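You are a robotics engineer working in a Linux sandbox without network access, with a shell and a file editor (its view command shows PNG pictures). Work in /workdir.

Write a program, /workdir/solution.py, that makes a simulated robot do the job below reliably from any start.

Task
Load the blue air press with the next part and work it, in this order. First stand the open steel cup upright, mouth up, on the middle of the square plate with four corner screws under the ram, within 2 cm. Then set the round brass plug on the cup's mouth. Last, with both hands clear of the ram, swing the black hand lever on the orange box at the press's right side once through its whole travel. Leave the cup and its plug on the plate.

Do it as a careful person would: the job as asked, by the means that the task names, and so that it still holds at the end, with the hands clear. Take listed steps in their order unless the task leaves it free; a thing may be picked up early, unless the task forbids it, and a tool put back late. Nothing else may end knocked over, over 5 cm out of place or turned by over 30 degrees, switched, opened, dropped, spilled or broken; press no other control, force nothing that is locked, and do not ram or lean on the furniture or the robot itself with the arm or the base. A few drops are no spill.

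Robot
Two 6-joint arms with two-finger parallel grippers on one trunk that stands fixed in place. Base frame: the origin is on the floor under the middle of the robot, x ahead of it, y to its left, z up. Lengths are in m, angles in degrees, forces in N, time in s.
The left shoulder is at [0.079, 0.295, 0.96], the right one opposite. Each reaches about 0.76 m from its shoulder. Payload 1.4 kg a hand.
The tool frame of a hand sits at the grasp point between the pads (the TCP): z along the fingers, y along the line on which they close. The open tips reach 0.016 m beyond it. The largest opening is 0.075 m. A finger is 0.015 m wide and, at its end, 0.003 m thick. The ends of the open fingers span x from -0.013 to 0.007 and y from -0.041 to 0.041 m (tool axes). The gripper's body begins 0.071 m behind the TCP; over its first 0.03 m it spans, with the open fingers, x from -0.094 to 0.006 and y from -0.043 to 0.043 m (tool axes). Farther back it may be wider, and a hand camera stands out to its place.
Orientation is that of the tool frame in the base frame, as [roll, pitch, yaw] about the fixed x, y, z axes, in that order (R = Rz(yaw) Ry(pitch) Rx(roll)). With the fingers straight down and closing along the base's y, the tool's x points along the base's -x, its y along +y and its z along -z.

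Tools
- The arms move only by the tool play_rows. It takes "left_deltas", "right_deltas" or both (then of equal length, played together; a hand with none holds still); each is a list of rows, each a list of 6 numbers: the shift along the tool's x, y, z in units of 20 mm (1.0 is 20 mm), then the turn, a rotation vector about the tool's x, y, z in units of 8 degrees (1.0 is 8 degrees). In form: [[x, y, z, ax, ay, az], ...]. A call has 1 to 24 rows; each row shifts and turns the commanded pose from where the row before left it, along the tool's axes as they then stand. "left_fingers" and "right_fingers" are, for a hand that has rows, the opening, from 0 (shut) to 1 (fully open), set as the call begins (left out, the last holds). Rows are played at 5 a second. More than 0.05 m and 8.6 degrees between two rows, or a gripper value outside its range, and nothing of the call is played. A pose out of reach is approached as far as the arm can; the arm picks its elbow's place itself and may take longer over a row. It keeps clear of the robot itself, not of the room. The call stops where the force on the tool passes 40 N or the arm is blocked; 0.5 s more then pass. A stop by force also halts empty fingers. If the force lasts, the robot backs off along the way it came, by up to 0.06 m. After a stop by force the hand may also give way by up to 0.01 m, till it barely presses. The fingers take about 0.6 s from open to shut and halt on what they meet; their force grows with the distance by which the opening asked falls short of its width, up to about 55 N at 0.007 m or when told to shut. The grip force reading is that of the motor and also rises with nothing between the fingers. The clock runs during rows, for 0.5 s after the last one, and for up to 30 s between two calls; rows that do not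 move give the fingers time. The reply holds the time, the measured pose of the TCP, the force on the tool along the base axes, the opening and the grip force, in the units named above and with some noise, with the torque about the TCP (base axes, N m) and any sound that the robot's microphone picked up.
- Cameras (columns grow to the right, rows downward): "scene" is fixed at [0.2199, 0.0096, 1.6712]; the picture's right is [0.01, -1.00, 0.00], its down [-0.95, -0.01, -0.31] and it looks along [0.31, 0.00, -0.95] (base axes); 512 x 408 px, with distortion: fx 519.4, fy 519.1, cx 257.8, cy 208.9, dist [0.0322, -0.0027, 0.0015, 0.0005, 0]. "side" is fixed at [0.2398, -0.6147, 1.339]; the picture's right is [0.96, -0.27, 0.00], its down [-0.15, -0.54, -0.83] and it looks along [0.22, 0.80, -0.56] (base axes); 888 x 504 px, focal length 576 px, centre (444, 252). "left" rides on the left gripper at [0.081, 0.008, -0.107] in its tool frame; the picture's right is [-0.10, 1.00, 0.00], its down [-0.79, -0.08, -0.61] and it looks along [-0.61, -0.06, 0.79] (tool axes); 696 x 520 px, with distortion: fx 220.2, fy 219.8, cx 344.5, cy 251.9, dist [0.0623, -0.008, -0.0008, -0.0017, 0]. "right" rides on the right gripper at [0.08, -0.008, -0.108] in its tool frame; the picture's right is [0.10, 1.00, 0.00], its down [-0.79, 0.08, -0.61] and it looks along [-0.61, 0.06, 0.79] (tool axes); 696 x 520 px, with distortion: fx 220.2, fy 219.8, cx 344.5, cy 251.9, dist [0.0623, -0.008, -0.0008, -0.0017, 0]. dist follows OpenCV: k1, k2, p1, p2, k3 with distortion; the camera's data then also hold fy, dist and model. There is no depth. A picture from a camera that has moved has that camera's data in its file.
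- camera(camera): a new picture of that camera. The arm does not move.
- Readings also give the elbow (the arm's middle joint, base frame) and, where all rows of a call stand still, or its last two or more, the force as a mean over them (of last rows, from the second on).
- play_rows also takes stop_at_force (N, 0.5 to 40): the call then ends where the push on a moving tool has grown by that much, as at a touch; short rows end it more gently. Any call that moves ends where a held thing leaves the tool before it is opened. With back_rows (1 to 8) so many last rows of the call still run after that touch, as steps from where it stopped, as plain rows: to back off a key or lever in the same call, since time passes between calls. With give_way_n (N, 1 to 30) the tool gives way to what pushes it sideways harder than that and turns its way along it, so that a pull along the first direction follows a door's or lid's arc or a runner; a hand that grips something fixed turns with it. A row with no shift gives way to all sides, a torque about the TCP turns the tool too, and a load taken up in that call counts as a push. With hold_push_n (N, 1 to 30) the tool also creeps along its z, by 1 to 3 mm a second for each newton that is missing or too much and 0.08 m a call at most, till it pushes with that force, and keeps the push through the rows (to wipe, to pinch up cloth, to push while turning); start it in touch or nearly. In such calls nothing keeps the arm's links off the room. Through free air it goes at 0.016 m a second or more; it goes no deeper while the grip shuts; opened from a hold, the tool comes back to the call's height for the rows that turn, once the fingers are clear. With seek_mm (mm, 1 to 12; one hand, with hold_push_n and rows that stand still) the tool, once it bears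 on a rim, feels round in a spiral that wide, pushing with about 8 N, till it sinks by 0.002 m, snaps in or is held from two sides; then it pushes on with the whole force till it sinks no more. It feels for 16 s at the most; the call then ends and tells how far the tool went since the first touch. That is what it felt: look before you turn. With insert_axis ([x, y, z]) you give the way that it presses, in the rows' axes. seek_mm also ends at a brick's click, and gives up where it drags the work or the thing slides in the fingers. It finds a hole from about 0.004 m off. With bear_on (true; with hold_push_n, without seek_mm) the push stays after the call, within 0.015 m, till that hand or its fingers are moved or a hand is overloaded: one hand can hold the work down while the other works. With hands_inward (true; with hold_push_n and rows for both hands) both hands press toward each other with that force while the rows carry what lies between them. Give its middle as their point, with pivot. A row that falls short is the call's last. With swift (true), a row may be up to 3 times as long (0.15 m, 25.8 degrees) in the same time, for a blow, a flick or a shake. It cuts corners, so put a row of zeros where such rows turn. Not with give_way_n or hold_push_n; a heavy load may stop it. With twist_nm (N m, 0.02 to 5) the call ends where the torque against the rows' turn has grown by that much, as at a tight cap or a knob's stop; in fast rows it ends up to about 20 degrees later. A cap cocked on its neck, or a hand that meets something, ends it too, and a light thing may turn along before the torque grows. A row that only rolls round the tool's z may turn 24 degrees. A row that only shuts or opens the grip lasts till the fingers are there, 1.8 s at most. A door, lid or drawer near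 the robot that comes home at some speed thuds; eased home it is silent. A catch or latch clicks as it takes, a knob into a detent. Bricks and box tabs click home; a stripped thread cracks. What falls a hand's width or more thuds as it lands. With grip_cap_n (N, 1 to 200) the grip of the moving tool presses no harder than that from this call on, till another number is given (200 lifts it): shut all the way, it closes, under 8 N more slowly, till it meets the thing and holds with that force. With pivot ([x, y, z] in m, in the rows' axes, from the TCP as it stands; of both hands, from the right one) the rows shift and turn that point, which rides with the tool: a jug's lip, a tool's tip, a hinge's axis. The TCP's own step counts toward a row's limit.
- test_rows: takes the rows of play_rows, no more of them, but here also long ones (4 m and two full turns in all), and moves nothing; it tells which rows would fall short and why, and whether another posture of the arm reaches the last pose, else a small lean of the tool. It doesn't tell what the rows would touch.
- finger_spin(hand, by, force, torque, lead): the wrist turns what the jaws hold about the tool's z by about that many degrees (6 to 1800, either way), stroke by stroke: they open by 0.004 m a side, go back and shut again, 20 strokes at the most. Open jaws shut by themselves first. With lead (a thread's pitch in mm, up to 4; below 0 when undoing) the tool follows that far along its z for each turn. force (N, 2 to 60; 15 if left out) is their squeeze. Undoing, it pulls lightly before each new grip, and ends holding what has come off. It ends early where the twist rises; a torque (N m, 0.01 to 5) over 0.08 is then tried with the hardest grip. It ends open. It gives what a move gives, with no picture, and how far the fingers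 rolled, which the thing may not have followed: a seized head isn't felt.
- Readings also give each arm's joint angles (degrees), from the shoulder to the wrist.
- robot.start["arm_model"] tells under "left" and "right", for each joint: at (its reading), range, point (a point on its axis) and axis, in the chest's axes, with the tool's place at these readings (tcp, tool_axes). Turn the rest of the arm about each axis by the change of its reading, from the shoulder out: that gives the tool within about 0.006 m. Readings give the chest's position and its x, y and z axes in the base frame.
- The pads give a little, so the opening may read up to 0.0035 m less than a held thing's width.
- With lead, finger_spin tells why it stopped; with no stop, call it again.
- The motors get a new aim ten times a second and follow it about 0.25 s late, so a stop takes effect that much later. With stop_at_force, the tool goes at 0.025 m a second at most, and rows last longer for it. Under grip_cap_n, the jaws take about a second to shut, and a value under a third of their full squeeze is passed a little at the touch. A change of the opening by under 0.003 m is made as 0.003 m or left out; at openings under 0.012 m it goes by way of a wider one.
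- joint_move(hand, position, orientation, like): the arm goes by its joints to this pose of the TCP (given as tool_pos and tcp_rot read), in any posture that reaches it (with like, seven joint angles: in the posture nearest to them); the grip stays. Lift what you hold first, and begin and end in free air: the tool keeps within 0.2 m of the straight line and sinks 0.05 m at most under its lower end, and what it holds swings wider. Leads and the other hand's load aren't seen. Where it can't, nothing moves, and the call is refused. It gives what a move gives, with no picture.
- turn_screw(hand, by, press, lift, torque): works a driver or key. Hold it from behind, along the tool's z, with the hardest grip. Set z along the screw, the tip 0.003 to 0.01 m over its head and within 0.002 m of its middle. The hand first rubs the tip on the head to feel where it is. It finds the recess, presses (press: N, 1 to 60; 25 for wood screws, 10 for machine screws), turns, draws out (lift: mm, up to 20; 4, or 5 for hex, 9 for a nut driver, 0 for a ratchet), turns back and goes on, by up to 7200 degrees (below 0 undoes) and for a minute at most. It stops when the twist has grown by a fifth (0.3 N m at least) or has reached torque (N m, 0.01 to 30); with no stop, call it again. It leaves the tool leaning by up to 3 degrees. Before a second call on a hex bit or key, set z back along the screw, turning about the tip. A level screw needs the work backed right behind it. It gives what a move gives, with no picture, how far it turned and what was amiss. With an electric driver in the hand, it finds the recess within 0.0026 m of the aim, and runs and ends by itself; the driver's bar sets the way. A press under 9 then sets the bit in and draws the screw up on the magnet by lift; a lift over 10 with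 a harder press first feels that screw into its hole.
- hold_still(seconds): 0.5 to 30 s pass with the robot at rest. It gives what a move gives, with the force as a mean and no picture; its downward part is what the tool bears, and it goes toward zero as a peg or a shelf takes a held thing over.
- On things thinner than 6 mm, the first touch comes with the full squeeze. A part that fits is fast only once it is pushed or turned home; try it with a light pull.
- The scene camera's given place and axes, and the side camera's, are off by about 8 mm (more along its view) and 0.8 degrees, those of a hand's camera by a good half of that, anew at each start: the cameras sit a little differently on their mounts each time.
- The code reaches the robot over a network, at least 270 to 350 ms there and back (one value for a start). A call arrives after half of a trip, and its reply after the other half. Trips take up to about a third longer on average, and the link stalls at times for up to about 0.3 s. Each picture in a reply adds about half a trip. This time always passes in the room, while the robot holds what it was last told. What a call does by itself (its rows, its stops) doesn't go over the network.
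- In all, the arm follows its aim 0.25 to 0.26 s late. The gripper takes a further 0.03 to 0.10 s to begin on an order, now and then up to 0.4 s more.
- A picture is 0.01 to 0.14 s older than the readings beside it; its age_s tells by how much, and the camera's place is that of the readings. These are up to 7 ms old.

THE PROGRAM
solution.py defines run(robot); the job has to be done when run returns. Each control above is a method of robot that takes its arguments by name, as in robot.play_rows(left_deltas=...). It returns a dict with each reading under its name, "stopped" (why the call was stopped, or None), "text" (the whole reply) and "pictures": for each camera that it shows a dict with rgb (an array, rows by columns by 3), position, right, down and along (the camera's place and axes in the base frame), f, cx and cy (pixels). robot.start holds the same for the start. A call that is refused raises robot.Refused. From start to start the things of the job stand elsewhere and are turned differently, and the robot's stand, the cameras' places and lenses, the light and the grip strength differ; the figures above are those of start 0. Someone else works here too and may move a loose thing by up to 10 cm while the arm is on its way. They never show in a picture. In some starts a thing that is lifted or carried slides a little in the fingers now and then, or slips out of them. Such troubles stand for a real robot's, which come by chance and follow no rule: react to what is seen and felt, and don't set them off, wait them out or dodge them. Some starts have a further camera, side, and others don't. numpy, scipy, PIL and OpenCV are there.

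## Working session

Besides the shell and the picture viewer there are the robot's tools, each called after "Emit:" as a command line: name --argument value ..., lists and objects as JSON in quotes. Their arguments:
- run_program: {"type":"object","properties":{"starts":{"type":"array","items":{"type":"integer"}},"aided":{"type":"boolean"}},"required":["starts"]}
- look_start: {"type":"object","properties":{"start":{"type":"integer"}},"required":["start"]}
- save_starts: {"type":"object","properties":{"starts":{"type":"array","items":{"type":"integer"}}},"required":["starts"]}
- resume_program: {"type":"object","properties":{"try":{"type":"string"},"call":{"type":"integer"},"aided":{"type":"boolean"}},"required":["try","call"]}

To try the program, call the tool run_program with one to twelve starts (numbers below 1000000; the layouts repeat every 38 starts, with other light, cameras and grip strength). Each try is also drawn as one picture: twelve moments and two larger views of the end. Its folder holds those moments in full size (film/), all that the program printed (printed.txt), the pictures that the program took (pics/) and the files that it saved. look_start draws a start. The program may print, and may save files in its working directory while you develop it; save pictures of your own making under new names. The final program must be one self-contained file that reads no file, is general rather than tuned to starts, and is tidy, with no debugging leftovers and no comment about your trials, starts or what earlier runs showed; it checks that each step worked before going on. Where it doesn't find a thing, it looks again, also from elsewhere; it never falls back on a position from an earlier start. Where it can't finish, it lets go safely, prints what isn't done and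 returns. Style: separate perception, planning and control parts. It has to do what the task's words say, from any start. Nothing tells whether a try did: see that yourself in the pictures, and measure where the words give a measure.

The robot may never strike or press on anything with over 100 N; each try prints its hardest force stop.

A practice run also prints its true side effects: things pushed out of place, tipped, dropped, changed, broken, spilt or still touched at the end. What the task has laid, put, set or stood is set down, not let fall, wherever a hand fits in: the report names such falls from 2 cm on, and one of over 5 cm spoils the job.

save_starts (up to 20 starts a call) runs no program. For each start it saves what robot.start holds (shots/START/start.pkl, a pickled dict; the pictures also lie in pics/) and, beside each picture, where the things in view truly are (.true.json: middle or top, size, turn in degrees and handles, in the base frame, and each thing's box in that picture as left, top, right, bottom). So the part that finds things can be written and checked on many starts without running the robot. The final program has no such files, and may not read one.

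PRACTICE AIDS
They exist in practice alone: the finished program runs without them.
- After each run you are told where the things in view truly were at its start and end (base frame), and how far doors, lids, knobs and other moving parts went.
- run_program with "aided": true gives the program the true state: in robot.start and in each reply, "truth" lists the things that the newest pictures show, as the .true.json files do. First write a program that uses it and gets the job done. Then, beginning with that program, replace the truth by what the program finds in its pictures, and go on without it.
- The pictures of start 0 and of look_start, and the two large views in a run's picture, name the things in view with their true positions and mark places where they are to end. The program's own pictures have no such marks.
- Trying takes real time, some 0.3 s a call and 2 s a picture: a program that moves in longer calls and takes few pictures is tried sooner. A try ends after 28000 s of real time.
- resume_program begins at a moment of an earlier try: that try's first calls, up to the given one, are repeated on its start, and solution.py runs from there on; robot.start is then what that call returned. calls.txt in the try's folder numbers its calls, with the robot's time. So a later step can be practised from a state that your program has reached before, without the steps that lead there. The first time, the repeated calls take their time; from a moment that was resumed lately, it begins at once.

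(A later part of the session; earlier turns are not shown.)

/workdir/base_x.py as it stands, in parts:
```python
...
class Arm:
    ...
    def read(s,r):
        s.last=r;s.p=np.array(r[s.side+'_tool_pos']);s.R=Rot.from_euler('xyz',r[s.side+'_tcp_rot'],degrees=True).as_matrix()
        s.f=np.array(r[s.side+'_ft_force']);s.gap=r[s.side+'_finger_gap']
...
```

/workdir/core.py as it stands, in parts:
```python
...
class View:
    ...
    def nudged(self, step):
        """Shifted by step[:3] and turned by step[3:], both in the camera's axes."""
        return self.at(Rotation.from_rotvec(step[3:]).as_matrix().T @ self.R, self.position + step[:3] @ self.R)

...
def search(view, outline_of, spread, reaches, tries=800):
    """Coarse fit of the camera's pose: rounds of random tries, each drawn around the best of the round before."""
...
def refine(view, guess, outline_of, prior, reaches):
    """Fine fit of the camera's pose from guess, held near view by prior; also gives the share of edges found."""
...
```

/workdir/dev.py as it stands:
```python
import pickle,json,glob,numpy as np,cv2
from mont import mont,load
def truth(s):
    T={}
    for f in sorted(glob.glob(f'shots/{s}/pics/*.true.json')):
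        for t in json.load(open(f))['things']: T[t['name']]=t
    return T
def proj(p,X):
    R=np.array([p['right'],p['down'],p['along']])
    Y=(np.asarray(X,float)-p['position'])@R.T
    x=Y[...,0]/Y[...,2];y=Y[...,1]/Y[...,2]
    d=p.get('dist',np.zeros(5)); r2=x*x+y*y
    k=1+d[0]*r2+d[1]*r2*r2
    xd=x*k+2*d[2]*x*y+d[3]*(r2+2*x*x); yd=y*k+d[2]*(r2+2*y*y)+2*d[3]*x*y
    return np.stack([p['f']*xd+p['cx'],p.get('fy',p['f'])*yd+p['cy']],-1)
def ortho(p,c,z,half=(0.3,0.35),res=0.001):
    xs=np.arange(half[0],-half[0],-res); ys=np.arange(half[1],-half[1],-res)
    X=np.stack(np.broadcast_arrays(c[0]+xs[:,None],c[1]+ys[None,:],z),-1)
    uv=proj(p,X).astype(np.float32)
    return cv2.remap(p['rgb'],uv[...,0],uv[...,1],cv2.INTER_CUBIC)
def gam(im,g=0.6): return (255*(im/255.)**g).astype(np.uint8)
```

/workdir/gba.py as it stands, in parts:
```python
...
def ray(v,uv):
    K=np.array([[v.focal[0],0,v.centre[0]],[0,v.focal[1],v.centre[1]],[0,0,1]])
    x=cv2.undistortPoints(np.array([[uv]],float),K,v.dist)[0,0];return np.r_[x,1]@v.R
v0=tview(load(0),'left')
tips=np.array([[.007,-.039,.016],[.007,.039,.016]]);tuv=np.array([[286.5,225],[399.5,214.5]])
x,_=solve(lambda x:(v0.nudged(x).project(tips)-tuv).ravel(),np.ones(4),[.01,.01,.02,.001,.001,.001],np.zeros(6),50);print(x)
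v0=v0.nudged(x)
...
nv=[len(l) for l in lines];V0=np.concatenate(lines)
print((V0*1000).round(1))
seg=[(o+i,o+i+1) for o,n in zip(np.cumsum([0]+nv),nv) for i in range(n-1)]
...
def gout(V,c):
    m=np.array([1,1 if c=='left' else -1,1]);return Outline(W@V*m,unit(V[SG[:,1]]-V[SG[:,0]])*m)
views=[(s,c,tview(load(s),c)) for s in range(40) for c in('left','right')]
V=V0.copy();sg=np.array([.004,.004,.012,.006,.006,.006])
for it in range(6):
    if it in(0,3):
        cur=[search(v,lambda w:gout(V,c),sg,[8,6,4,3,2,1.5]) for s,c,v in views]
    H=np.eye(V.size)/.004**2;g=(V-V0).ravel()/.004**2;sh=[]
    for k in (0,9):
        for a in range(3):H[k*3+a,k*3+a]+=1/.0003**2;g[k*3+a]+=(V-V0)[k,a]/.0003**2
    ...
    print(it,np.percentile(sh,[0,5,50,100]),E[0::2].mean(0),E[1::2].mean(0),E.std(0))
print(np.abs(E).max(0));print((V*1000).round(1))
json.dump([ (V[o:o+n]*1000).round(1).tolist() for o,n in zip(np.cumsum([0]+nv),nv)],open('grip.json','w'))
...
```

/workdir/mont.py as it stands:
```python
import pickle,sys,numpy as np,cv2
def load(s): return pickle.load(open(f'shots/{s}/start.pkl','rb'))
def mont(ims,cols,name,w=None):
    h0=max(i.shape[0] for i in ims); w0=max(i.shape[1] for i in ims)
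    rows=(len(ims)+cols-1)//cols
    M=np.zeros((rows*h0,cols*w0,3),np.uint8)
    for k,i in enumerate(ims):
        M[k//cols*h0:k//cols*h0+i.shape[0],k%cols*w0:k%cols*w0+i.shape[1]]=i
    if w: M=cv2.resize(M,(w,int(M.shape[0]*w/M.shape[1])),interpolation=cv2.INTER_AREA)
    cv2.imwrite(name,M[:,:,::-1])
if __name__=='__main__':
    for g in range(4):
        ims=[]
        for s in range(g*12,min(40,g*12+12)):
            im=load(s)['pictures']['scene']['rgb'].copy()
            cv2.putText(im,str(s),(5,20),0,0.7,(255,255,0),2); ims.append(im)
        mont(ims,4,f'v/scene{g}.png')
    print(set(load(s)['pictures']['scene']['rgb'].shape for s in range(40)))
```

```bash
cd /workdir; python3 - <<'E'
s=open('gba.py').read()
a=s.index("tips=np.array");b=s.index("nv=[len")
s=s[:a]+'''v0=v0.nudged(np.array([0,.006,-.0072,-.0007,.0053,.0058]))
def on(uv,ax,val):
    r=ray(v0,uv);return v0.position+r*(val-v0.position[ax])/r[ax]
X=lambda u,v,x:on((u,v),0,x)
Z=lambda u,v,z:on((u,v),2,z)
Y=lambda u,v,y:on((u,v),1,y)
zA,zB,zL,zC=-.0635,-.0703,-.081,-.0861
lines=[
 [X(284,226,.0065),X(266,251,.008),X(232,280,.0095),X(194,323.7,.0101),X(241,319,.0111),Z(257,346,zA)],
 [Z(195,327,zA),Z(238,376,zA)],
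 [Y(289,227,-.0375),Y(292.3,243,-.0375),Y(292,330,-.0375)],
 [X(401.5,215,.0065),X(421,239,.008),X(480,280,.0095),X(506,315,.01)],
 [Z(426,320.5,zB),Z(504,317,zB)],
 [Z(510.5,325,zB),Z(482,375,zB)],
 [Y(397.3,218,.0375),Y(397.7,243,.0375),Y(408,306,.0375)],
 [Z(277,360.5,zL),Z(408,352.7,zL)],
 [Z(246,372,zL),Z(270,370.5,zL)],[Z(416,362,zL),Z(463,360.5,zL)],
 [X(253,349,.0058),X(246,371,.0058)],[X(456,339,.0058),X(464,360,.0058)],
 [Z(u,v,zC) for u,v in[(293,417),(305,409.5),(328,403),(355,400.7),(385,404),(405,410.5),(415,418)]],
]
'''+s[b:]
s=s.replace("cur=[search(v,lambda w:gout(V,c),sg,[8,6,4,3,2,1.5]) for s,c,v in views]","cur=[max((refine(v,search(v.nudged(np.array([0,0,d,0,0,0])),lambda w:gout(V,c),[.004,.004,.004,.003,.003,.004],[6,4,3,2],400),lambda w:gout(V,c),sg,[4,2]) for d in(-.016,-.008,0,.007,.014,.02)),key=lambda a:a[1])[0] for s,c,v in views]")
s=s.replace("for k in (0,9):","for k in (0,11):").replace(".004**2",".002**2").replace("range(6):\n    if it in(0,3)","range(8):\n    if it in(0,4)").replace("print((V0*1000).round(1))","")
s=s.replace("print((V*1000).round(1))","print((V*1000).round(1).tolist())").replace("+[0,1]","").replace("[.004,.004,.012,.006,.006,.006]","[.003,.003,.009,.005,.005,.005]")
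open('gba.py','w').write(s)
E
time python3 gba.py | tail -12
```

```text
0 [0.5783 0.7473 0.7956 0.8604] [ 0.5516 -0.5645  1.5017 -0.3447 -0.0074  0.0179] [-0.2151 -1.4167  0.6291 -0.3874  0.0236  0.0521] [2.7765 2.7028 5.372  0.2073 0.2133 0.2671]
1 [0.8164 0.8655 0.9088 0.9546] [0.2939 0.1834 1.3222 0.0007 0.044  0.0127] [-0.0692 -0.5811  0.4226  0.0285  0.0093  0.0357] [2.7272 2.673  5.3858 0.2187 0.2611 0.2854]
2 [0.8115 0.8607 0.9097 0.964 ] [ 0.2861  0.1248  1.3145 -0.009   0.0461  0.0064] [-0.092  -0.6434  0.4113  0.021   0.0181  0.0326] [2.7271 2.6782 5.3919 0.2187 0.2689 0.2842]
3 [0.8201 0.8587 0.9133 0.9695] [ 0.2994  0.1028  1.3439 -0.0121  0.0428  0.0091] [-0.1148 -0.6663  0.443   0.0169  0.024   0.0282] [2.7261 2.677  5.3881 0.2182 0.2701 0.285 ]
4 [0.8263 0.8671 0.9163 0.9723] [ 0.3048  0.0901  1.3698 -0.0139  0.0432  0.0093] [-0.1169 -0.6797  0.467   0.0156  0.0227  0.0264] [2.7314 2.6761 5.3887 0.2178 0.269  0.284 ]
5 [0.8357 0.871  0.9209 0.9766] [ 0.3079  0.086   1.3728 -0.0135  0.0419  0.0136] [-0.1223 -0.6815  0.4716  0.0163  0.0246  0.0235] [2.7317 2.6749 5.3891 0.218  0.2694 0.2838]
6 [0.8336 0.8773 0.9233 0.9766] [ 0.3094  0.0851  1.3659 -0.0132  0.0408  0.0171] [-0.1222 -0.6806  0.4672  0.0164  0.0249  0.0224] [2.7313 2.6745 5.3886 0.2179 0.2694 0.2835]
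7 [0.8437 0.8724 0.9219 0.9769] [ 0.3091  0.0909  1.344  -0.0116  0.0389  0.0205] [-0.1235 -0.6745  0.4482  0.017   0.0268  0.0206] [2.732  2.6755 5.387  0.2182 0.27   0.2831]
[ 7.0422  7.6725 17.6171  0.5678  0.6042  0.8086]
[[6.5, -40.0, 14.0], [9.1, -42.7, -15.6], [8.9, -54.3, -42.1], [11.1, -59.7, -63.7], [11.1, -39.6, -63.6], [-8.7, -39.4, -63.8], [8.4, -58.0, -63.8], [-34.8, -58.3, -63.6], [4.5, -37.3, 15.5], [-5.5, -36.3, 11.6], [-41.6, -37.1, -35.0], [6.5, 39.5, 14.5], [10.0, 42.5, -16.4], [9.2, 57.7, -51.2], [9.2, 57.9, -68.2], [11.4, 30.0, -70.4], [11.4, 55.3, -70.4], [7.1, 58.9, -70.2], [-30.9, 59.3, -69.9], [3.2, 36.7, 16.8], [-11.5, 36.9, 10.1], [-35.0, 37.1, -27.5], [11.0, -20.3, -81.0], [11.0, 21.3, -81.0], [4.5, -32.5, -81.0], [4.5, -24.4, -81.0], [4.4, 24.3, -81.0], [4.3, 39.0, -80.9], [4.6, -33.7, -73.3], [5.1, -33.4, -80.8], [3.9, 40.6, -73.9], [3.8, 40.0, -81.0], [-21.5, -22.0, -86.0], [-14.8, -15.7, -86.0], [-10.5, -6.9, -86.0], [-9.7, 3.2, -86.0], [-13.0, 13.3, -86.0], [-19.8, 21.2, -85.9], [-28.2, 25.7, -85.9]]
real	0m40.374s
user	0m45.940s
sys	0m0.476s
```

View /workdir/v/a.png

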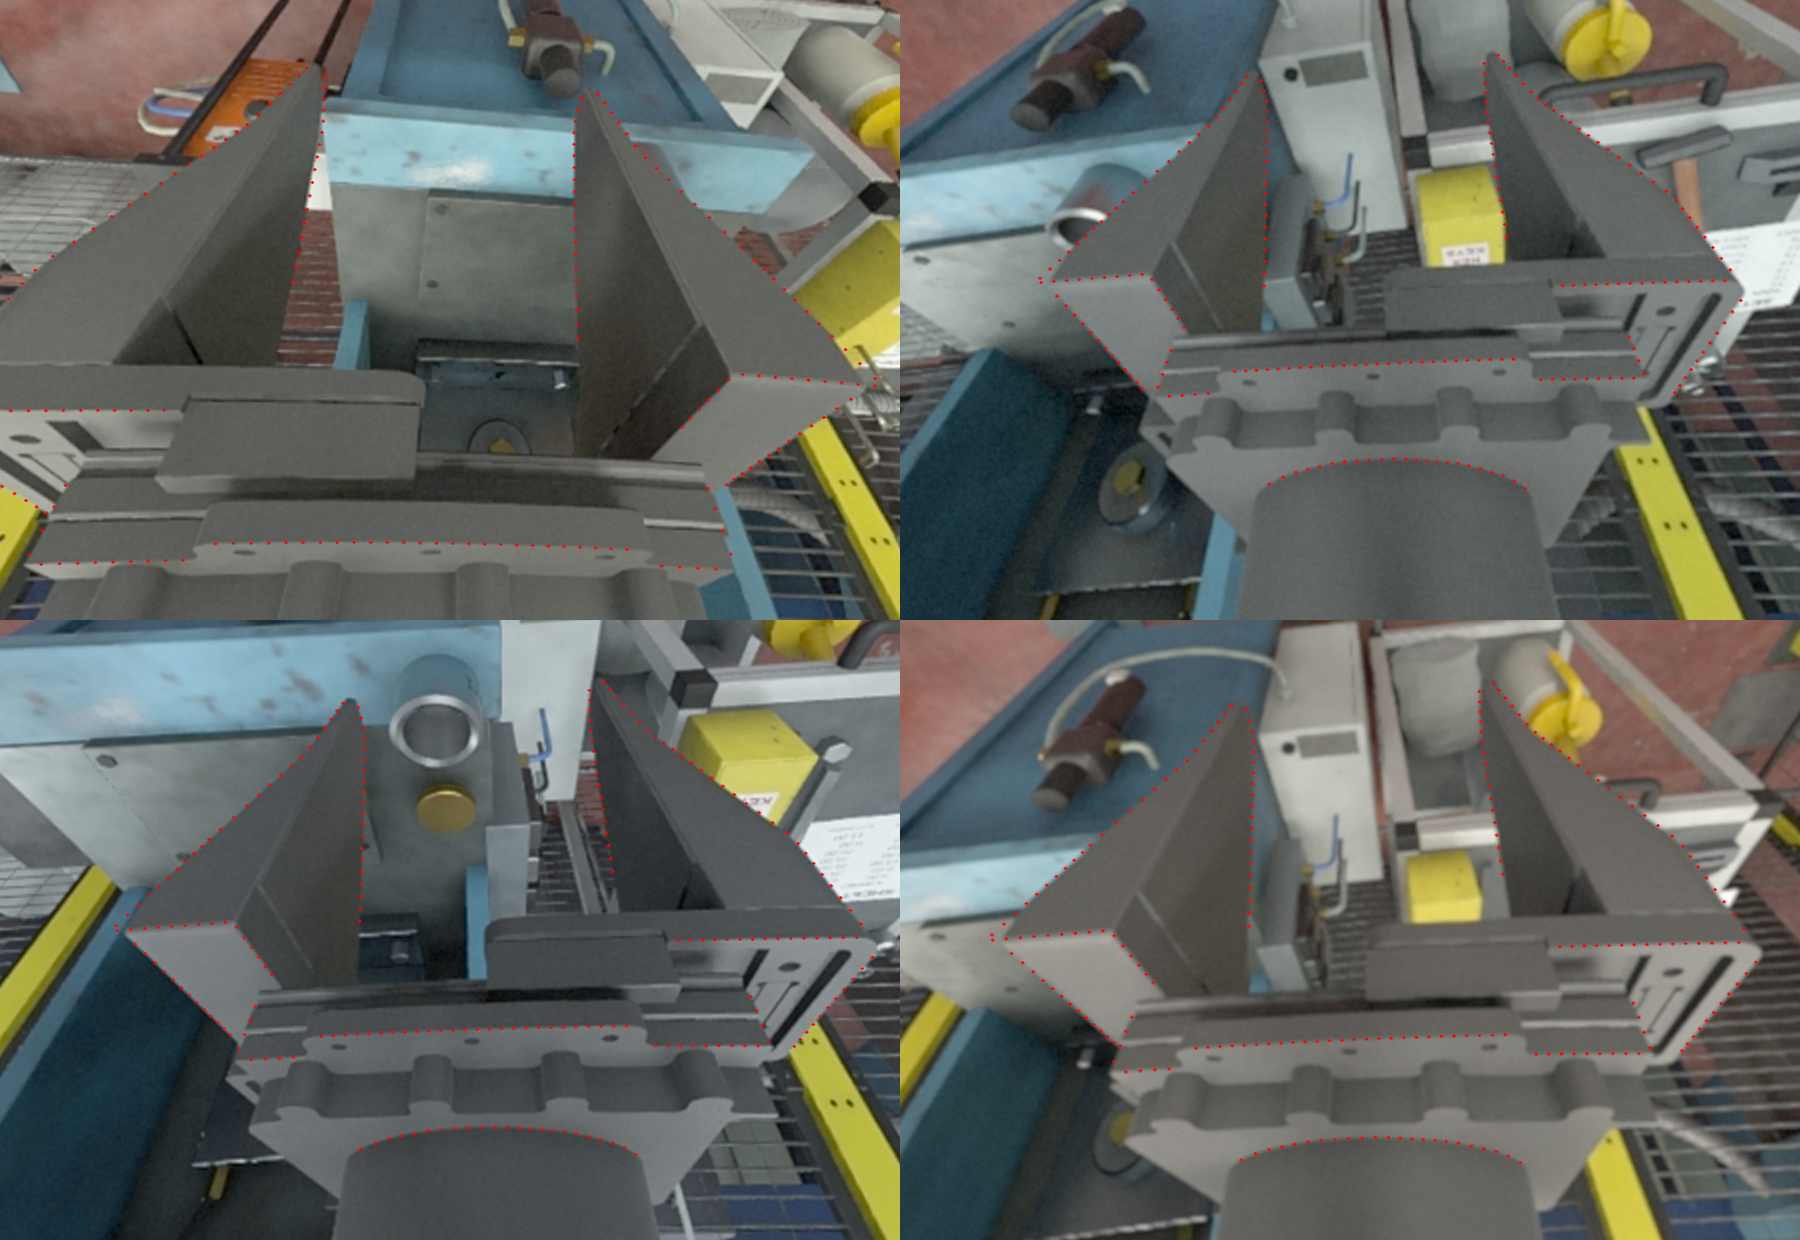

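```bash
cd /workdir; cat > p0_head.py <<'E'
"""Loads the air press with the steel cup and the brass plug, then swings its hand lever.

Perception fits wire models of the gripper, the press and the parts to the edges in the pictures.
Planning chooses hand poses in the press's own frame, whose origin is on the floor under the middle of the
plate, with x into the press, y to its left and z up. Control drives the soft arms to those poses and
checks each step by sight and touch. Lengths are in metres, angles in degrees unless they are rotation vectors.
"""
import copy

import cv2
import numpy as np
from scipy.optimize import least_squares
from scipy.spatial.transform import Rotation

# ---------------------------------------------------------------------------------------------------------------
# Shapes
# ---------------------------------------------------------------------------------------------------------------
UP = np.array([0.0, 0.0, 1.0])
TABLE_Z, PLATE_Z = 0.78, 0.795

# The press as boxes: x, y and z range, whether it is painted blue, whether its edges are fitted.
PRESS = {
    "ledge": ((-0.170, -0.081), (-0.210, 0.250), (0.758, TABLE_Z), True, True),
    "table": ((-0.081, 0.600), (-0.210, 0.240), (0.742, TABLE_Z), False, True),
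    "plate": ((-0.085, 0.1095), (-0.1097, 0.1097), (TABLE_Z, PLATE_Z), False, True),
    "left column": ((0.141, 0.600), (0.206, 0.230), (TABLE_Z, 1.300), True, True),
    "right column": ((0.141, 0.600), (-0.199, -0.175), (TABLE_Z, 1.300), True, True),
    "valve box": ((-0.057, 0.039), (-0.260, -0.200), (0.634, 0.723), False, True),
    "cabinet": ((-0.130, 0.600), (-0.195, 0.220), (0.100, 0.755), True, False),
    "head": ((-0.110, 0.600), (-0.230, 0.270), (1.300, 1.420), True, False),
    "back wall": ((0.360, 0.600), (-0.175, 0.206), (TABLE_Z, 1.300), False, False),
}
BOXES = np.array([part[:3] for part in PRESS.values()])
PAINTED = np.array([part[3] for part in PRESS.values()] + [False])
PLATE = np.array(PRESS["plate"][:2])
SCREWS = [(i * 0.0703, j * 0.0952, 0.7968) for i in (-1, 1) for j in (-1, 1)]
SCREW_RADIUS = 0.007

CUP_RADIUS, CUP_HEIGHT, CUP_BORE, CUP_CHAMFER = 0.035, 0.060, 0.0255, 0.002
PLUG_RADIUS, PLUG_HEIGHT, SPIGOT_RADIUS, SPIGOT_HEIGHT = 0.031, 0.022, 0.025, 0.008

LEVER_PIVOT = np.array([-0.010, -0.275, 0.690])
LEVER_LENGTH, LEVER_TRAVEL = 0.120, 25.0
HANDLE_RADIUS, HANDLE_SPAN = 0.012, (0.095, 0.140)

# Edges of the open left gripper in its tool frame, in mm. The right one is its mirror image.
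FULL_GAP = 0.075
FINGER_EDGES = (
    [[(6.5, -40.0, 14.0), (9.1, -42.7, -15.6), (8.9, -54.3, -42.1), (11.0, -59.5, -63.0)],
     [(11.1, -58.0, -63.7), (11.1, -39.6, -63.6), (-8.7, -39.4, -63.8)],
     [(8.4, -58.0, -63.8), (-34.8, -58.3, -63.6)],
     [(4.5, -37.3, 15.5), (-5.5, -36.3, 11.6), (-41.6, -37.1, -35.0)]],
    [[(6.5, 39.5, 14.5), (10.0, 42.5, -16.4), (9.2, 57.7, -51.2), (9.2, 57.9, -68.2)],
     [(11.4, 30.0, -70.4), (11.4, 55.3, -70.4)],
     [(7.1, 58.9, -70.2), (-30.9, 59.3, -69.9)],
     [(3.2, 36.7, 16.8), (-11.5, 36.9, 10.1), (-35.0, 37.1, -27.5)]])
BODY_EDGES = [
    [(11.0, -20.3, -81.0), (11.0, 21.3, -81.0)],
    [(4.6, -33.7, -73.3), (5.1, -33.4, -80.8)], [(4.5, -32.5, -81.0), (4.5, -24.4, -81.0)],
    [(3.9, 40.6, -73.9), (3.8, 40.0, -81.0)], [(4.4, 24.3, -81.0), (4.3, 39.0, -80.9)],
    [(-21.5, -22.0, -86.0), (-14.8, -15.7, -86.0), (-10.5, -6.9, -86.0), (-9.7, 3.2, -86.0),
     (-13.0, 13.3, -86.0), (-19.8, 21.2, -85.9), (-28.2, 25.7, -85.9)]]
BODY_BULK = [[(x, y, z) for x in (11, -60) for y in (-36, 42) for z in (-64, -86)],
             [(x, y, z) for x in (-12, -40) for y in (-26, 32) for z in (-86, -150)]]


def unit(v):
    return v / (np.linalg.norm(v, axis=-1, keepdims=True) + 1e-12)


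def turn(rotation_vector):
    return Rotation.from_rotvec(rotation_vector).as_matrix()


def rotation_vector(matrix):
    return Rotation.from_matrix(matrix).as_rotvec()


E
cat > p1_fit.py <<'E'
# ---------------------------------------------------------------------------------------------------------------
# Perception: pictures and edge fitting
# ---------------------------------------------------------------------------------------------------------------
class View:
    """A picture with its lens and the camera's pose (the rows of R are its right, down and along)."""

    def __init__(self, picture):
        self.rgb = np.asarray(picture["rgb"], np.float32)
        self.log = np.log(cv2.GaussianBlur(self.rgb, (0, 0), 0.7) + 12)
        self.hidden = np.zeros(self.rgb.shape[:2], np.uint8)
        self.focal = np.array([picture["f"], picture.get("fy", picture["f"])])
        self.centre = np.array([picture["cx"], picture["cy"]])
        self.distortion = np.array(picture.get("dist", np.zeros(5)), float)
        self.R = Rotation.from_matrix([picture["right"], picture["down"], picture["along"]]).as_matrix()
        self.position = np.array(picture["position"], float)

    def at(self, R, position):
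        view = copy.copy(self)
        view.R, view.position = R, position
        return view

    def in_frame(self, origin, axes):
        """The same view, with its pose told in the frame that has this origin and these axes (columns)."""
        return self.at(self.R @ axes, (self.position - origin) @ axes)

    def nudged(self, step):
        """Shifted by step[:3] and turned by step[3:], both in the camera's axes."""
        return self.at(turn(step[3:]).T @ self.R, self.position + step[:3] @ self.R)

    def step_to(self, other):
        return np.r_[self.R @ (other.position - self.position), rotation_vector(self.R @ other.R.T)]

    def local(self, points):
        return (points - self.position) @ self.R.T

    def pixels(self, local):
        flat = local[..., :2] / np.maximum(local[..., 2:], 1e-4)
        x, y = np.clip(flat[..., 0], -3, 3), np.clip(flat[..., 1], -3, 3)
        k1, k2, p1, p2, k3 = self.distortion
        r2 = np.minimum(x * x + y * y, 5.0)
        radial = 1 + r2 * (k1 + r2 * (k2 + r2 * k3))
        skew = np.stack([2 * p1 * x * y + p2 * (r2 + 2 * x * x), 2 * p2 * x * y + p1 * (r2 + 2 * y * y)], -1)
        return (flat * radial[..., None] + skew) * self.focal + self.centre

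    def project(self, points):
        return self.pixels(self.local(points))

    def normals(self, points, tangents):
        along = unit(self.project(points + 1e-4 * tangents) - self.project(points))
        return np.stack([-along[..., 1], along[..., 0]], -1)

    def shows(self, uv):
        """Whether these pixels are in the picture and not covered."""
        size = np.array(self.hidden.shape[::-1])
        at = np.clip(uv, 0, size - 1).astype(int)
        return ((uv > 3) & (uv < size - 4)).all(-1) & (self.hidden[at[..., 1], at[..., 0]] == 0)

    def covered_by(self, solids, margin=2):
        """The same view, with the convex hulls of these point sets marked as covered."""
        view = copy.copy(self)
        view.hidden = self.hidden.copy()
        for points in solids:
            points = points[self.local(points)[:, 2] > 0.01]
            if len(points) > 2:
                hull = cv2.convexHull(np.clip(self.project(points), -2000, 3000).round().astype(np.int32))
                cv2.fillConvexPoly(view.hidden, hull, 1)
                cv2.polylines(view.hidden, [hull], True, 1, 2 * margin + 1)
        return view


class Outline:
    """Points on a model's edges. side tells toward which side of an edge's picture blue paint lies (0: any edge)."""

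    def __init__(self, points, tangents, side=None):
        self.points, self.tangents = points, tangents
        self.side = np.zeros(len(points)) if side is None else side

    @staticmethod
    def along(polylines, step):
        points, tangents = [], []
        for line in polylines:
            for a, b in zip(line[:-1], line[1:]):
                count = max(1, int(round(np.linalg.norm(b - a) / step)))
                points.append(a + np.outer((np.arange(count) + 0.5) / count, b - a))
                tangents.append(np.tile((b - a) / count, (count, 1)))
        return Outline(np.concatenate(points), np.concatenate(tangents))

    def pick(self, keep):
        return Outline(self.points[keep], self.tangents[keep], self.side[keep])

    def seen_in(self, view, spacing):
        """The points that the view shows, about spacing pixels apart (the tangents give their old spacing)."""
        uv = view.project(self.points)
        lengths = np.linalg.norm(view.project(self.points + self.tangents) - uv, axis=1)
        shown = view.shows(uv) & (view.local(self.points)[:, 2] > 0.03)
        marks = np.floor(np.cumsum(np.minimum(lengths, spacing) * shown) / spacing)
        return Outline(self.points, unit(self.tangents), self.side).pick(np.diff(marks, prepend=0) > 0)


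def sample(image, uv):
    """The image's values at these (fractional) pixels."""
    flat = np.clip(uv.reshape(-1, 2), -10, 5000).astype(np.float32)
    count = len(flat)
    flat = np.concatenate([flat, np.zeros((1024 - count % 1024, 2), np.float32)]).reshape(-1, 1024, 2)
    values = cv2.remap(image, flat, None, cv2.INTER_LINEAR, borderMode=cv2.BORDER_REPLICATE)
    return values.reshape((-1,) + image.shape[2:])[:count].reshape(uv.shape[:-1] + image.shape[2:])


def contrast(view, uv, normals, side, reach):
    """How much of an edge lies within reach pixels of uv: 0 to 1, below 0 with the blue on the wrong side."""
    step = sample(view.log, uv + reach * normals) - sample(view.log, uv - reach * normals)
    painted = np.clip(side * (step[..., 2] - step[..., 0]) / 0.35, -0.5, 1)
    plain = 0.5 * np.minimum(np.abs(step).mean(-1) / 0.3, 1)
    return np.where(side != 0, painted, plain) * view.shows(uv)


def match(view, outline, reach):
    """The nearest strong edge across each point of the outline: its pixel, its normal and a weight."""
    uv = view.project(outline.points)
    normals = view.normals(outline.points, outline.tangents)
    along = normals[:, ::-1] * [1, -1]
    offsets = np.arange(-reach - 2, reach + 2.01, 0.5)
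    grid = uv[:, None] + offsets[None, :, None] * normals[:, None]
    profile = np.mean([sample(view.rgb, grid + k * along[:, None]) for k in (-1.5, -0.5, 0.5, 1.5)], axis=0)
    slope = (profile[:, 6:-2] + profile[:, 5:-3] - profile[:, 3:-5] - profile[:, 2:-6]) / 2
    strength = np.linalg.norm(slope, axis=2) / (profile.mean(axis=(1, 2))[:, None] + 25)
    blueness = np.log((profile[..., 2] + 12) / (profile[..., 0] + 12))
    side = outline.side[:, None]
    gate = np.where(side != 0, np.clip(side * (blueness[:, 8:] - blueness[:, :-8]) / 0.15, 0, 1), 1)
    offsets = offsets[4:-4]
    peak = np.zeros(strength.shape, bool)
    peak[:, 1:-1] = (strength[:, 1:-1] >= strength[:, :-2]) & (strength[:, 1:-1] > strength[:, 2:])
    merit = peak * gate * np.sqrt(strength) * np.exp(-0.5 * (offsets / reach) ** 2)
    best, rows = np.clip(merit.argmax(1), 1, len(offsets) - 2), np.arange(len(uv))
    before, here, after = (strength[rows, best + k] for k in (-1, 0, 1))
    shift = offsets[best] + 0.5 * np.clip(0.5 * (before - after) / (before - 2 * here + after - 1e-9), -1, 1)
    weight = np.clip((here * gate[rows, best] - 0.05) / 0.15, 0, 1) * peak[rows, best]
    return uv + shift[:, None] * normals, normals, weight


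def solve(pixels_of, matches, prior, start, scale):
    """Robust least squares: the x that puts pixels_of(x) on the matched edges, held near 0 by the deviations prior.

    Also gives the share of the points that end on an edge."""
    places, normals, weight = matches

    def misses(x):
        return ((pixels_of(x) - places) * normals).sum(1)

    x, stiffness = np.array(start, float), 4 / np.square(prior)
    for _ in range(4):
        miss = misses(x)
        jacobian = np.stack([(misses(x + 1e-5 * e) - miss) / 1e-5 for e in np.eye(len(x))], 1)
        w = weight / (1 + (miss / scale) ** 2) ** 2
        system = jacobian.T @ (jacobian * w[:, None]) + np.diag(stiffness)
        x -= np.linalg.solve(system, jacobian.T @ (w * miss) + stiffness * x)
    return x, float(np.mean(weight * np.exp(-0.5 * (misses(x) / 1.0) ** 2)))


def search_camera(view, outline_of, spread, reaches, seed=0, tries=500):
    """Coarse fit of the camera's pose: rounds of random tries, each drawn around the best of the round before."""
    random = np.random.default_rng(seed)
    mean, scatter = np.zeros(6), np.eye(6)
    for reach in reaches:
        current = view.nudged(mean * spread)
        outline = outline_of(current)
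        if len(outline.points) < 10:
            break
        normals = current.normals(outline.points, outline.tangents)
        draws = random.multivariate_normal(mean, scatter, tries)
        steps = draws * spread
        uv = view.pixels((view.local(outline.points) - steps[:, None, :3]) @ turn(steps[:, 3:]))
        scores = contrast(view, uv, normals, outline.side, reach).mean(1) - 0.002 * (draws ** 2).sum(1)
        best = draws[np.argsort(-scores)[:tries // 25]]
        mean, scatter = best[:len(best) // 3].mean(0), 0.3 * scatter + np.cov(best.T)
    return view.nudged(mean * spread)


def refine_camera(view, guess, outline_of, prior, reaches):
    """Fine fit of the camera's pose from guess, held near view's. Gives the view and the share of edges found."""
    step, share = view.step_to(guess), 0.0
    for reach in reaches:
        current = view.nudged(step)
        outline = outline_of(current)
        if len(outline.points) < 10:
            return current, 0.0
        step, share = solve(lambda x: view.nudged(x).project(outline.points), match(current, outline, reach),
                            prior, step, max(0.7 * reach, 1.0))
    return view.nudged(step), share


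E
cat > p2_see.py <<'E'
# ---------------------------------------------------------------------------------------------------------------
# Perception: the gripper and the press
# ---------------------------------------------------------------------------------------------------------------
def gripper_parts(side, gap):
    """The edges of the two fingers and of the body, and the body's bulk, in the tool frame."""
    scale = np.array([1, 1 if side == "left" else -1, 1]) / 1000
    travel = np.array([0, 1000 * (FULL_GAP - gap) / 2, 0])
    fingers = [[(np.array(line) + way * travel) * scale for line in lines] for way, lines in zip((1, -1), FINGER_EDGES)]
    return fingers, [np.array(line) * scale for line in BODY_EDGES], [np.array(solid) * scale for solid in BODY_BULK]


def fit_mount(view, side, gap):
    """Where the hand's camera truly sits, from the gripper in its picture (view is in the tool frame)."""
    fingers, body, _ = gripper_parts(side, gap)
    edges = Outline.along(fingers[0] + fingers[1] + body, 0.001)

    def outline_of(current):
        return edges.seen_in(current, 5)

    spread, prior = np.array([4, 4, 4, 3, 3, 4]) / 1000, np.array([6, 6, 16, 10, 10, 10]) / 1000
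    starts = [view.nudged(np.array([0, 0, ahead, 0, 0, 0])) for ahead in np.arange(-0.021, 0.025, 0.007)]
    guesses = [search_camera(start, outline_of, spread, (6, 4, 3, 2), tries=400) for start in starts]
    return max((refine_camera(view, guess, outline_of, prior, (4, 2, 2)) for guess in guesses), key=lambda fit: fit[1])


def without_gripper(view, side, gap):
    """The view (in the tool frame) with the gripper marked as covering what lies behind it."""
    fingers, _, bulk = gripper_parts(side, gap)
    return view.covered_by([np.concatenate(lines) for lines in fingers] + bulk, margin=1)


def ring(radius, count):
    angles = np.linspace(0, 2 * np.pi, count + 1)
    return radius * np.stack([np.cos(angles), np.sin(angles), 0 * angles], 1)


def press_edges():
    lines = [np.array(screw) + ring(SCREW_RADIUS, 12) for screw in SCREWS]
    for *ranges, _, fitted in PRESS.values():
        corners = np.stack(np.meshgrid(*ranges, indexing="ij"), -1)
        if fitted:
            lines += [line for axis in range(3) for line in np.moveaxis(corners, axis, 2).reshape(4, 2, 3)]
    edges = Outline.along(lines, 0.003)
    return edges.pick((edges.points[:, 0] < 0.3) & (edges.points[:, 2] < 1.15))


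PRESS_EDGES = press_edges()


def cast(origin, targets):
    """The press's box that each ray from origin through a target meets first (-1: none), and where (1: the target)."""
    rays = targets - origin
    rays = np.where(np.abs(rays) < 1e-9, 1e-9, rays)
    t = (BOXES - origin[:, None]) / rays[:, None, :, None]
    near, far = t.min(3).max(2), t.max(3).min(2)
    near = np.where((near < far) & (near > 0), near, np.inf)
    return np.where(np.isfinite(near.min(1)), near.argmin(1), -1), near.min(1)


def press_outline(view, spacing=5):
    """The press's edges that this view shows, with the side of each on which the blue paint lies."""
    outline = PRESS_EDGES.seen_in(view, spacing)
    distance = np.linalg.norm(outline.points - view.position, axis=1)
    shown = cast(view.position, outline.points)[1] > 1 - 0.001 / distance
    points, tangents = outline.points[shown], outline.tangents[shown]
    across = unit(np.cross(tangents, points - view.position)) * distance[shown, None] / view.focal[0]
    towards = ((view.project(points + across) - view.project(points)) * view.normals(points, tangents)).sum(1)
    one, other = (PAINTED[cast(view.position, points + way * across)[0]] for way in (1, -1))
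    return Outline(points, tangents, np.sign(towards) * (one * 1.0 - other))


def fit_press(view, shift, swing, rounds):
    """The camera's true pose in the press's frame, where view's is off by about shift (m) and swing (degrees)."""
    spread = np.array([shift] * 3 + [np.radians(swing)] * 3)
    widest = float(np.clip(view.focal[0] * (spread[3] + shift / 0.4), 4, 14))
    reaches = np.geomspace(widest, 2, 6)
    guesses = [view] + [search_camera(view, lambda v: press_outline(v, 9), spread, reaches, seed) for seed in range(rounds)]
    fits = [refine_camera(view, guess, press_outline, 2 * spread, (6, 4, 3, 2, 2)) for guess in guesses]
    return max(fits, key=lambda fit: fit[1])


def press_axes(yaw):
    return turn(np.radians(yaw) * UP)


def locate_press(view):
    """Origin and axes of the press in the base frame from a fixed camera, and the share of its edges found."""
    shifts = np.stack(np.meshgrid(np.arange(-0.05, 0.051, 0.01), np.arange(-0.05, 0.051, 0.01), 0), -1).reshape(-1, 3)
    found = []
    for yaw in range(-20, 21, 4):
        axes = press_axes(yaw)
        for centre in [np.array([x, y, 0]) for x in (0.5, 0.6, 0.7) for y in (-0.15, -0.05, 0.05, 0.15, 0.25)]:
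            seen = view.in_frame(centre, axes)
            outline = press_outline(seen, 8)
            outline = outline.pick(outline.side != 0)
            normals = seen.normals(outline.points, outline.tangents)
            scores = contrast(seen, seen.project(outline.points + shifts[:, None]), normals, outline.side, 5)
            scores = scores.sum(1) / (len(normals) + 20)
            found.append((scores.max(), centre + axes @ shifts[scores.argmax()], axes))
    found.sort(key=lambda entry: -entry[0])
    fits = [fit_press(view.in_frame(origin, axes), 0.008, 1.0, 1) for _, origin, axes in found[:4]]
    seen, share = max(fits, key=lambda fit: fit[1])
    tipped = view.R.T @ seen.R
    axes = press_axes(np.degrees(np.arctan2(tipped[1, 0] - tipped[0, 1], tipped[0, 0] + tipped[1, 1])))
    ray = tipped @ (PLATE_Z * UP - seen.position)
    middle = view.position + ray * (PLATE_Z - view.position[2]) / ray[2]
    return middle * [1, 1, 0], axes, share


E
cat > mk.sh <<'E'
cat p0_head.py p1_fit.py p2_see.py $(ls p3_*.py p4_*.py p5_*.py p6_*.py 2>/dev/null) > sol.py
E
sh mk.sh; cat > dv.py <<'E'
from sol import *
from dev import load,truth,mont,gam
import pickle,time,sys
np.set_printoptions(precision=4,suppress=True,linewidth=200)
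def draw(v,P,col=(255,0,0),z=2,flip=False,crop=None,g=0.7,im=None):
    if im is None: im=cv2.resize(gam(v.rgb,g),None,fx=z,fy=z,interpolation=cv2.INTER_CUBIC)
    for u in v.project(P):
        if abs(u).max()<2000: cv2.circle(im,tuple(int(a) for a in ((u+.5)*z*16-8)),16,col,-1,cv2.LINE_AA,4)
    if crop is not None: im=im[max(0,int(crop[1]*z)):int(crop[3]*z),max(0,int(crop[0]*z)):int(crop[2]*z)]
    return im[::-1,::-1].copy() if flip else im
def pose(r,c): return np.array(r[c+'_tool_pos']),Rotation.from_euler('xyz',r[c+'_tcp_rot'],degrees=True).as_matrix()
def origin(s): return np.array(truth(s%38)['press bolster']['top'])*[1,1,0]
def handview(r,c,mount):
    p,R=pose(r,c);v=View(r['pictures'][c]).at(mount.R,mount.position);v=without_gripper(v,c,r[c+'_finger_gap'])
    return v.at(v.R@R.T,p+R@v.position)
def truetool(v,mount):
    R=v.R.T@mount.R;return v.position-R@mount.position,R
E
cat > t1.py <<'E'
from dv import *
t0=time.time()
for s in range(40):
    out=[]
    for c in ['scene','side']:
        o,ax,sh=locate_press(View(load(s)['pictures'][c]))
        out.append(f"{c} {((o-origin(s))[:2]*1000).round(0)} yaw {np.degrees(rotation_vector(ax)[2]):.1f} sh {sh:.2f}")
    print(s,*out,sep=' | ')
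print(time.time()-t0)
E
python3 t1.py
```

```text
0 | scene [14. -3.] yaw -0.6 sh 0.69 | side [-7.  3.] yaw 0.4 sh 0.77
1 | scene [  9. -18.] yaw -1.4 sh 0.81 | side [-0. -5.] yaw 0.0 sh 0.83
2 | scene [-28.  -0.] yaw 0.7 sh 0.69 | side [-6. -1.] yaw -0.2 sh 0.72
3 | scene [6. 5.] yaw 0.1 sh 0.72 | side [ 2. 10.] yaw -0.0 sh 0.89
4 | scene [6. 5.] yaw -0.2 sh 0.84 | side [  1. -12.] yaw -0.1 sh 0.86
5 | scene [2. 7.] yaw 0.3 sh 0.64 | side [-3.  6.] yaw 0.3 sh 0.79
6 | scene [13.  7.] yaw -0.3 sh 0.59 | side [  6. -11.] yaw -0.2 sh 0.70
7 | scene [ -4. -11.] yaw -0.4 sh 0.65 | side [0. 2.] yaw 0.2 sh 0.83
8 | scene [6. 7.] yaw 0.3 sh 0.70 | side [-13.  -7.] yaw 0.6 sh 0.83
9 | scene [  2. -16.] yaw -0.5 sh 0.77 | side [6. 8.] yaw -0.1 sh 0.79
10 | scene [  4. -13.] yaw -0.4 sh 0.70 | side [ 7. -4.] yaw -0.2 sh 0.69
11 | scene [-17.  12.] yaw 0.4 sh 0.60 | side [-1.  4.] yaw -0.2 sh 0.87
12 | scene [-2.  5.] yaw 0.2 sh 0.67 | side [-2. -4.] yaw 0.2 sh 0.79
13 | scene [-2. -6.] yaw -0.1 sh 0.65 | side [ 1. -8.] yaw 0.1 sh 0.80
14 | scene [-2. 18.] yaw 0.4 sh 0.70 | side [10.  6.] yaw -0.3 sh 0.85
15 | scene [-19.   4.] yaw -1.2 sh 0.68 | side [-3. -2.] yaw -0.3 sh 0.80
16 | scene [  1. -18.] yaw -0.6 sh 0.75 | side [12. 16.] yaw 0.1 sh 0.80
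17 | scene [  5. -13.] yaw -0.0 sh 0.64 | side [2. 1.] yaw 0.2 sh 0.81
18 | scene [  5. -10.] yaw 0.1 sh 0.63 | side [-2.  1.] yaw 0.0 sh 0.81
19 | scene [-3.  7.] yaw 0.3 sh 0.67 | side [0. 9.] yaw -0.5 sh 0.82
20 | scene [-4.  8.] yaw 0.5 sh 0.72 | side [ -4. -13.] yaw 0.3 sh 0.82
21 | scene [-3. 16.] yaw -0.7 sh 0.60 | side [1. 4.] yaw -0.3 sh 0.77
22 | scene [ 7. -0.] yaw 0.4 sh 0.75 | side [  1. -21.] yaw -0.2 sh 0.79
23 | scene [-15.  -4.] yaw -0.1 sh 0.76 | side [-4. -4.] yaw 0.0 sh 0.86
24 | scene [ 4. 16.] yaw -0.4 sh 0.67 | side [11. -1.] yaw 0.2 sh 0.79
25 | scene [  7. -20.] yaw -0.7 sh 0.76 | side [19. 31.] yaw 0.0 sh 0.80
26 | scene [-1.  5.] yaw 0.6 sh 0.62 | side [ 2. 12.] yaw 0.3 sh 0.73
27 | scene [-7.  2.] yaw 0.5 sh 0.78 | side [11. 37.] yaw -0.2 sh 0.83
28 | scene [-9.  0.] yaw -0.5 sh 0.61 | side [5. 0.] yaw -0.2 sh 0.80
29 | scene [ 3. 10.] yaw 0.4 sh 0.76 | side [ 2. -0.] yaw -0.3 sh 0.86
30 | scene [-18.   2.] yaw 0.1 sh 0.61 | side [ 4. -2.] yaw -0.1 sh 0.81
31 | scene [ 11. -11.] yaw -0.2 sh 0.68 | side [ 5. 10.] yaw 0.3 sh 0.67
32 | scene [10.  1.] yaw -0.3 sh 0.65 | side [-2.  4.] yaw -0.2 sh 0.78
33 | scene [2. 8.] yaw -0.6 sh 0.65 | side [-1. -5.] yaw 0.1 sh 0.76
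34 | scene [9. 0.] yaw -0.3 sh 0.62 | side [ 1. -8.] yaw -0.2 sh 0.70
35 | scene [-18.  -2.] yaw -0.2 sh 0.57 | side [ 8. -1.] yaw -0.4 sh 0.83
36 | scene [-8. -4.] yaw -0.0 sh 0.62 | side [-6. -1.] yaw -0.2 sh 0.79
37 | scene [-17. -10.] yaw 0.1 sh 0.71 | side [-10.  -2.] yaw 0.3 sh 0.80
38 | scene [-2.  8.] yaw 0.0 sh 0.65 | side [-3. -6.] yaw 0.0 sh 0.87
39 | scene [ 5. 15.] yaw 1.3 sh 0.75 | side [ 3. 10.] yaw 0.2 sh 0.81
143.9044313430786
```

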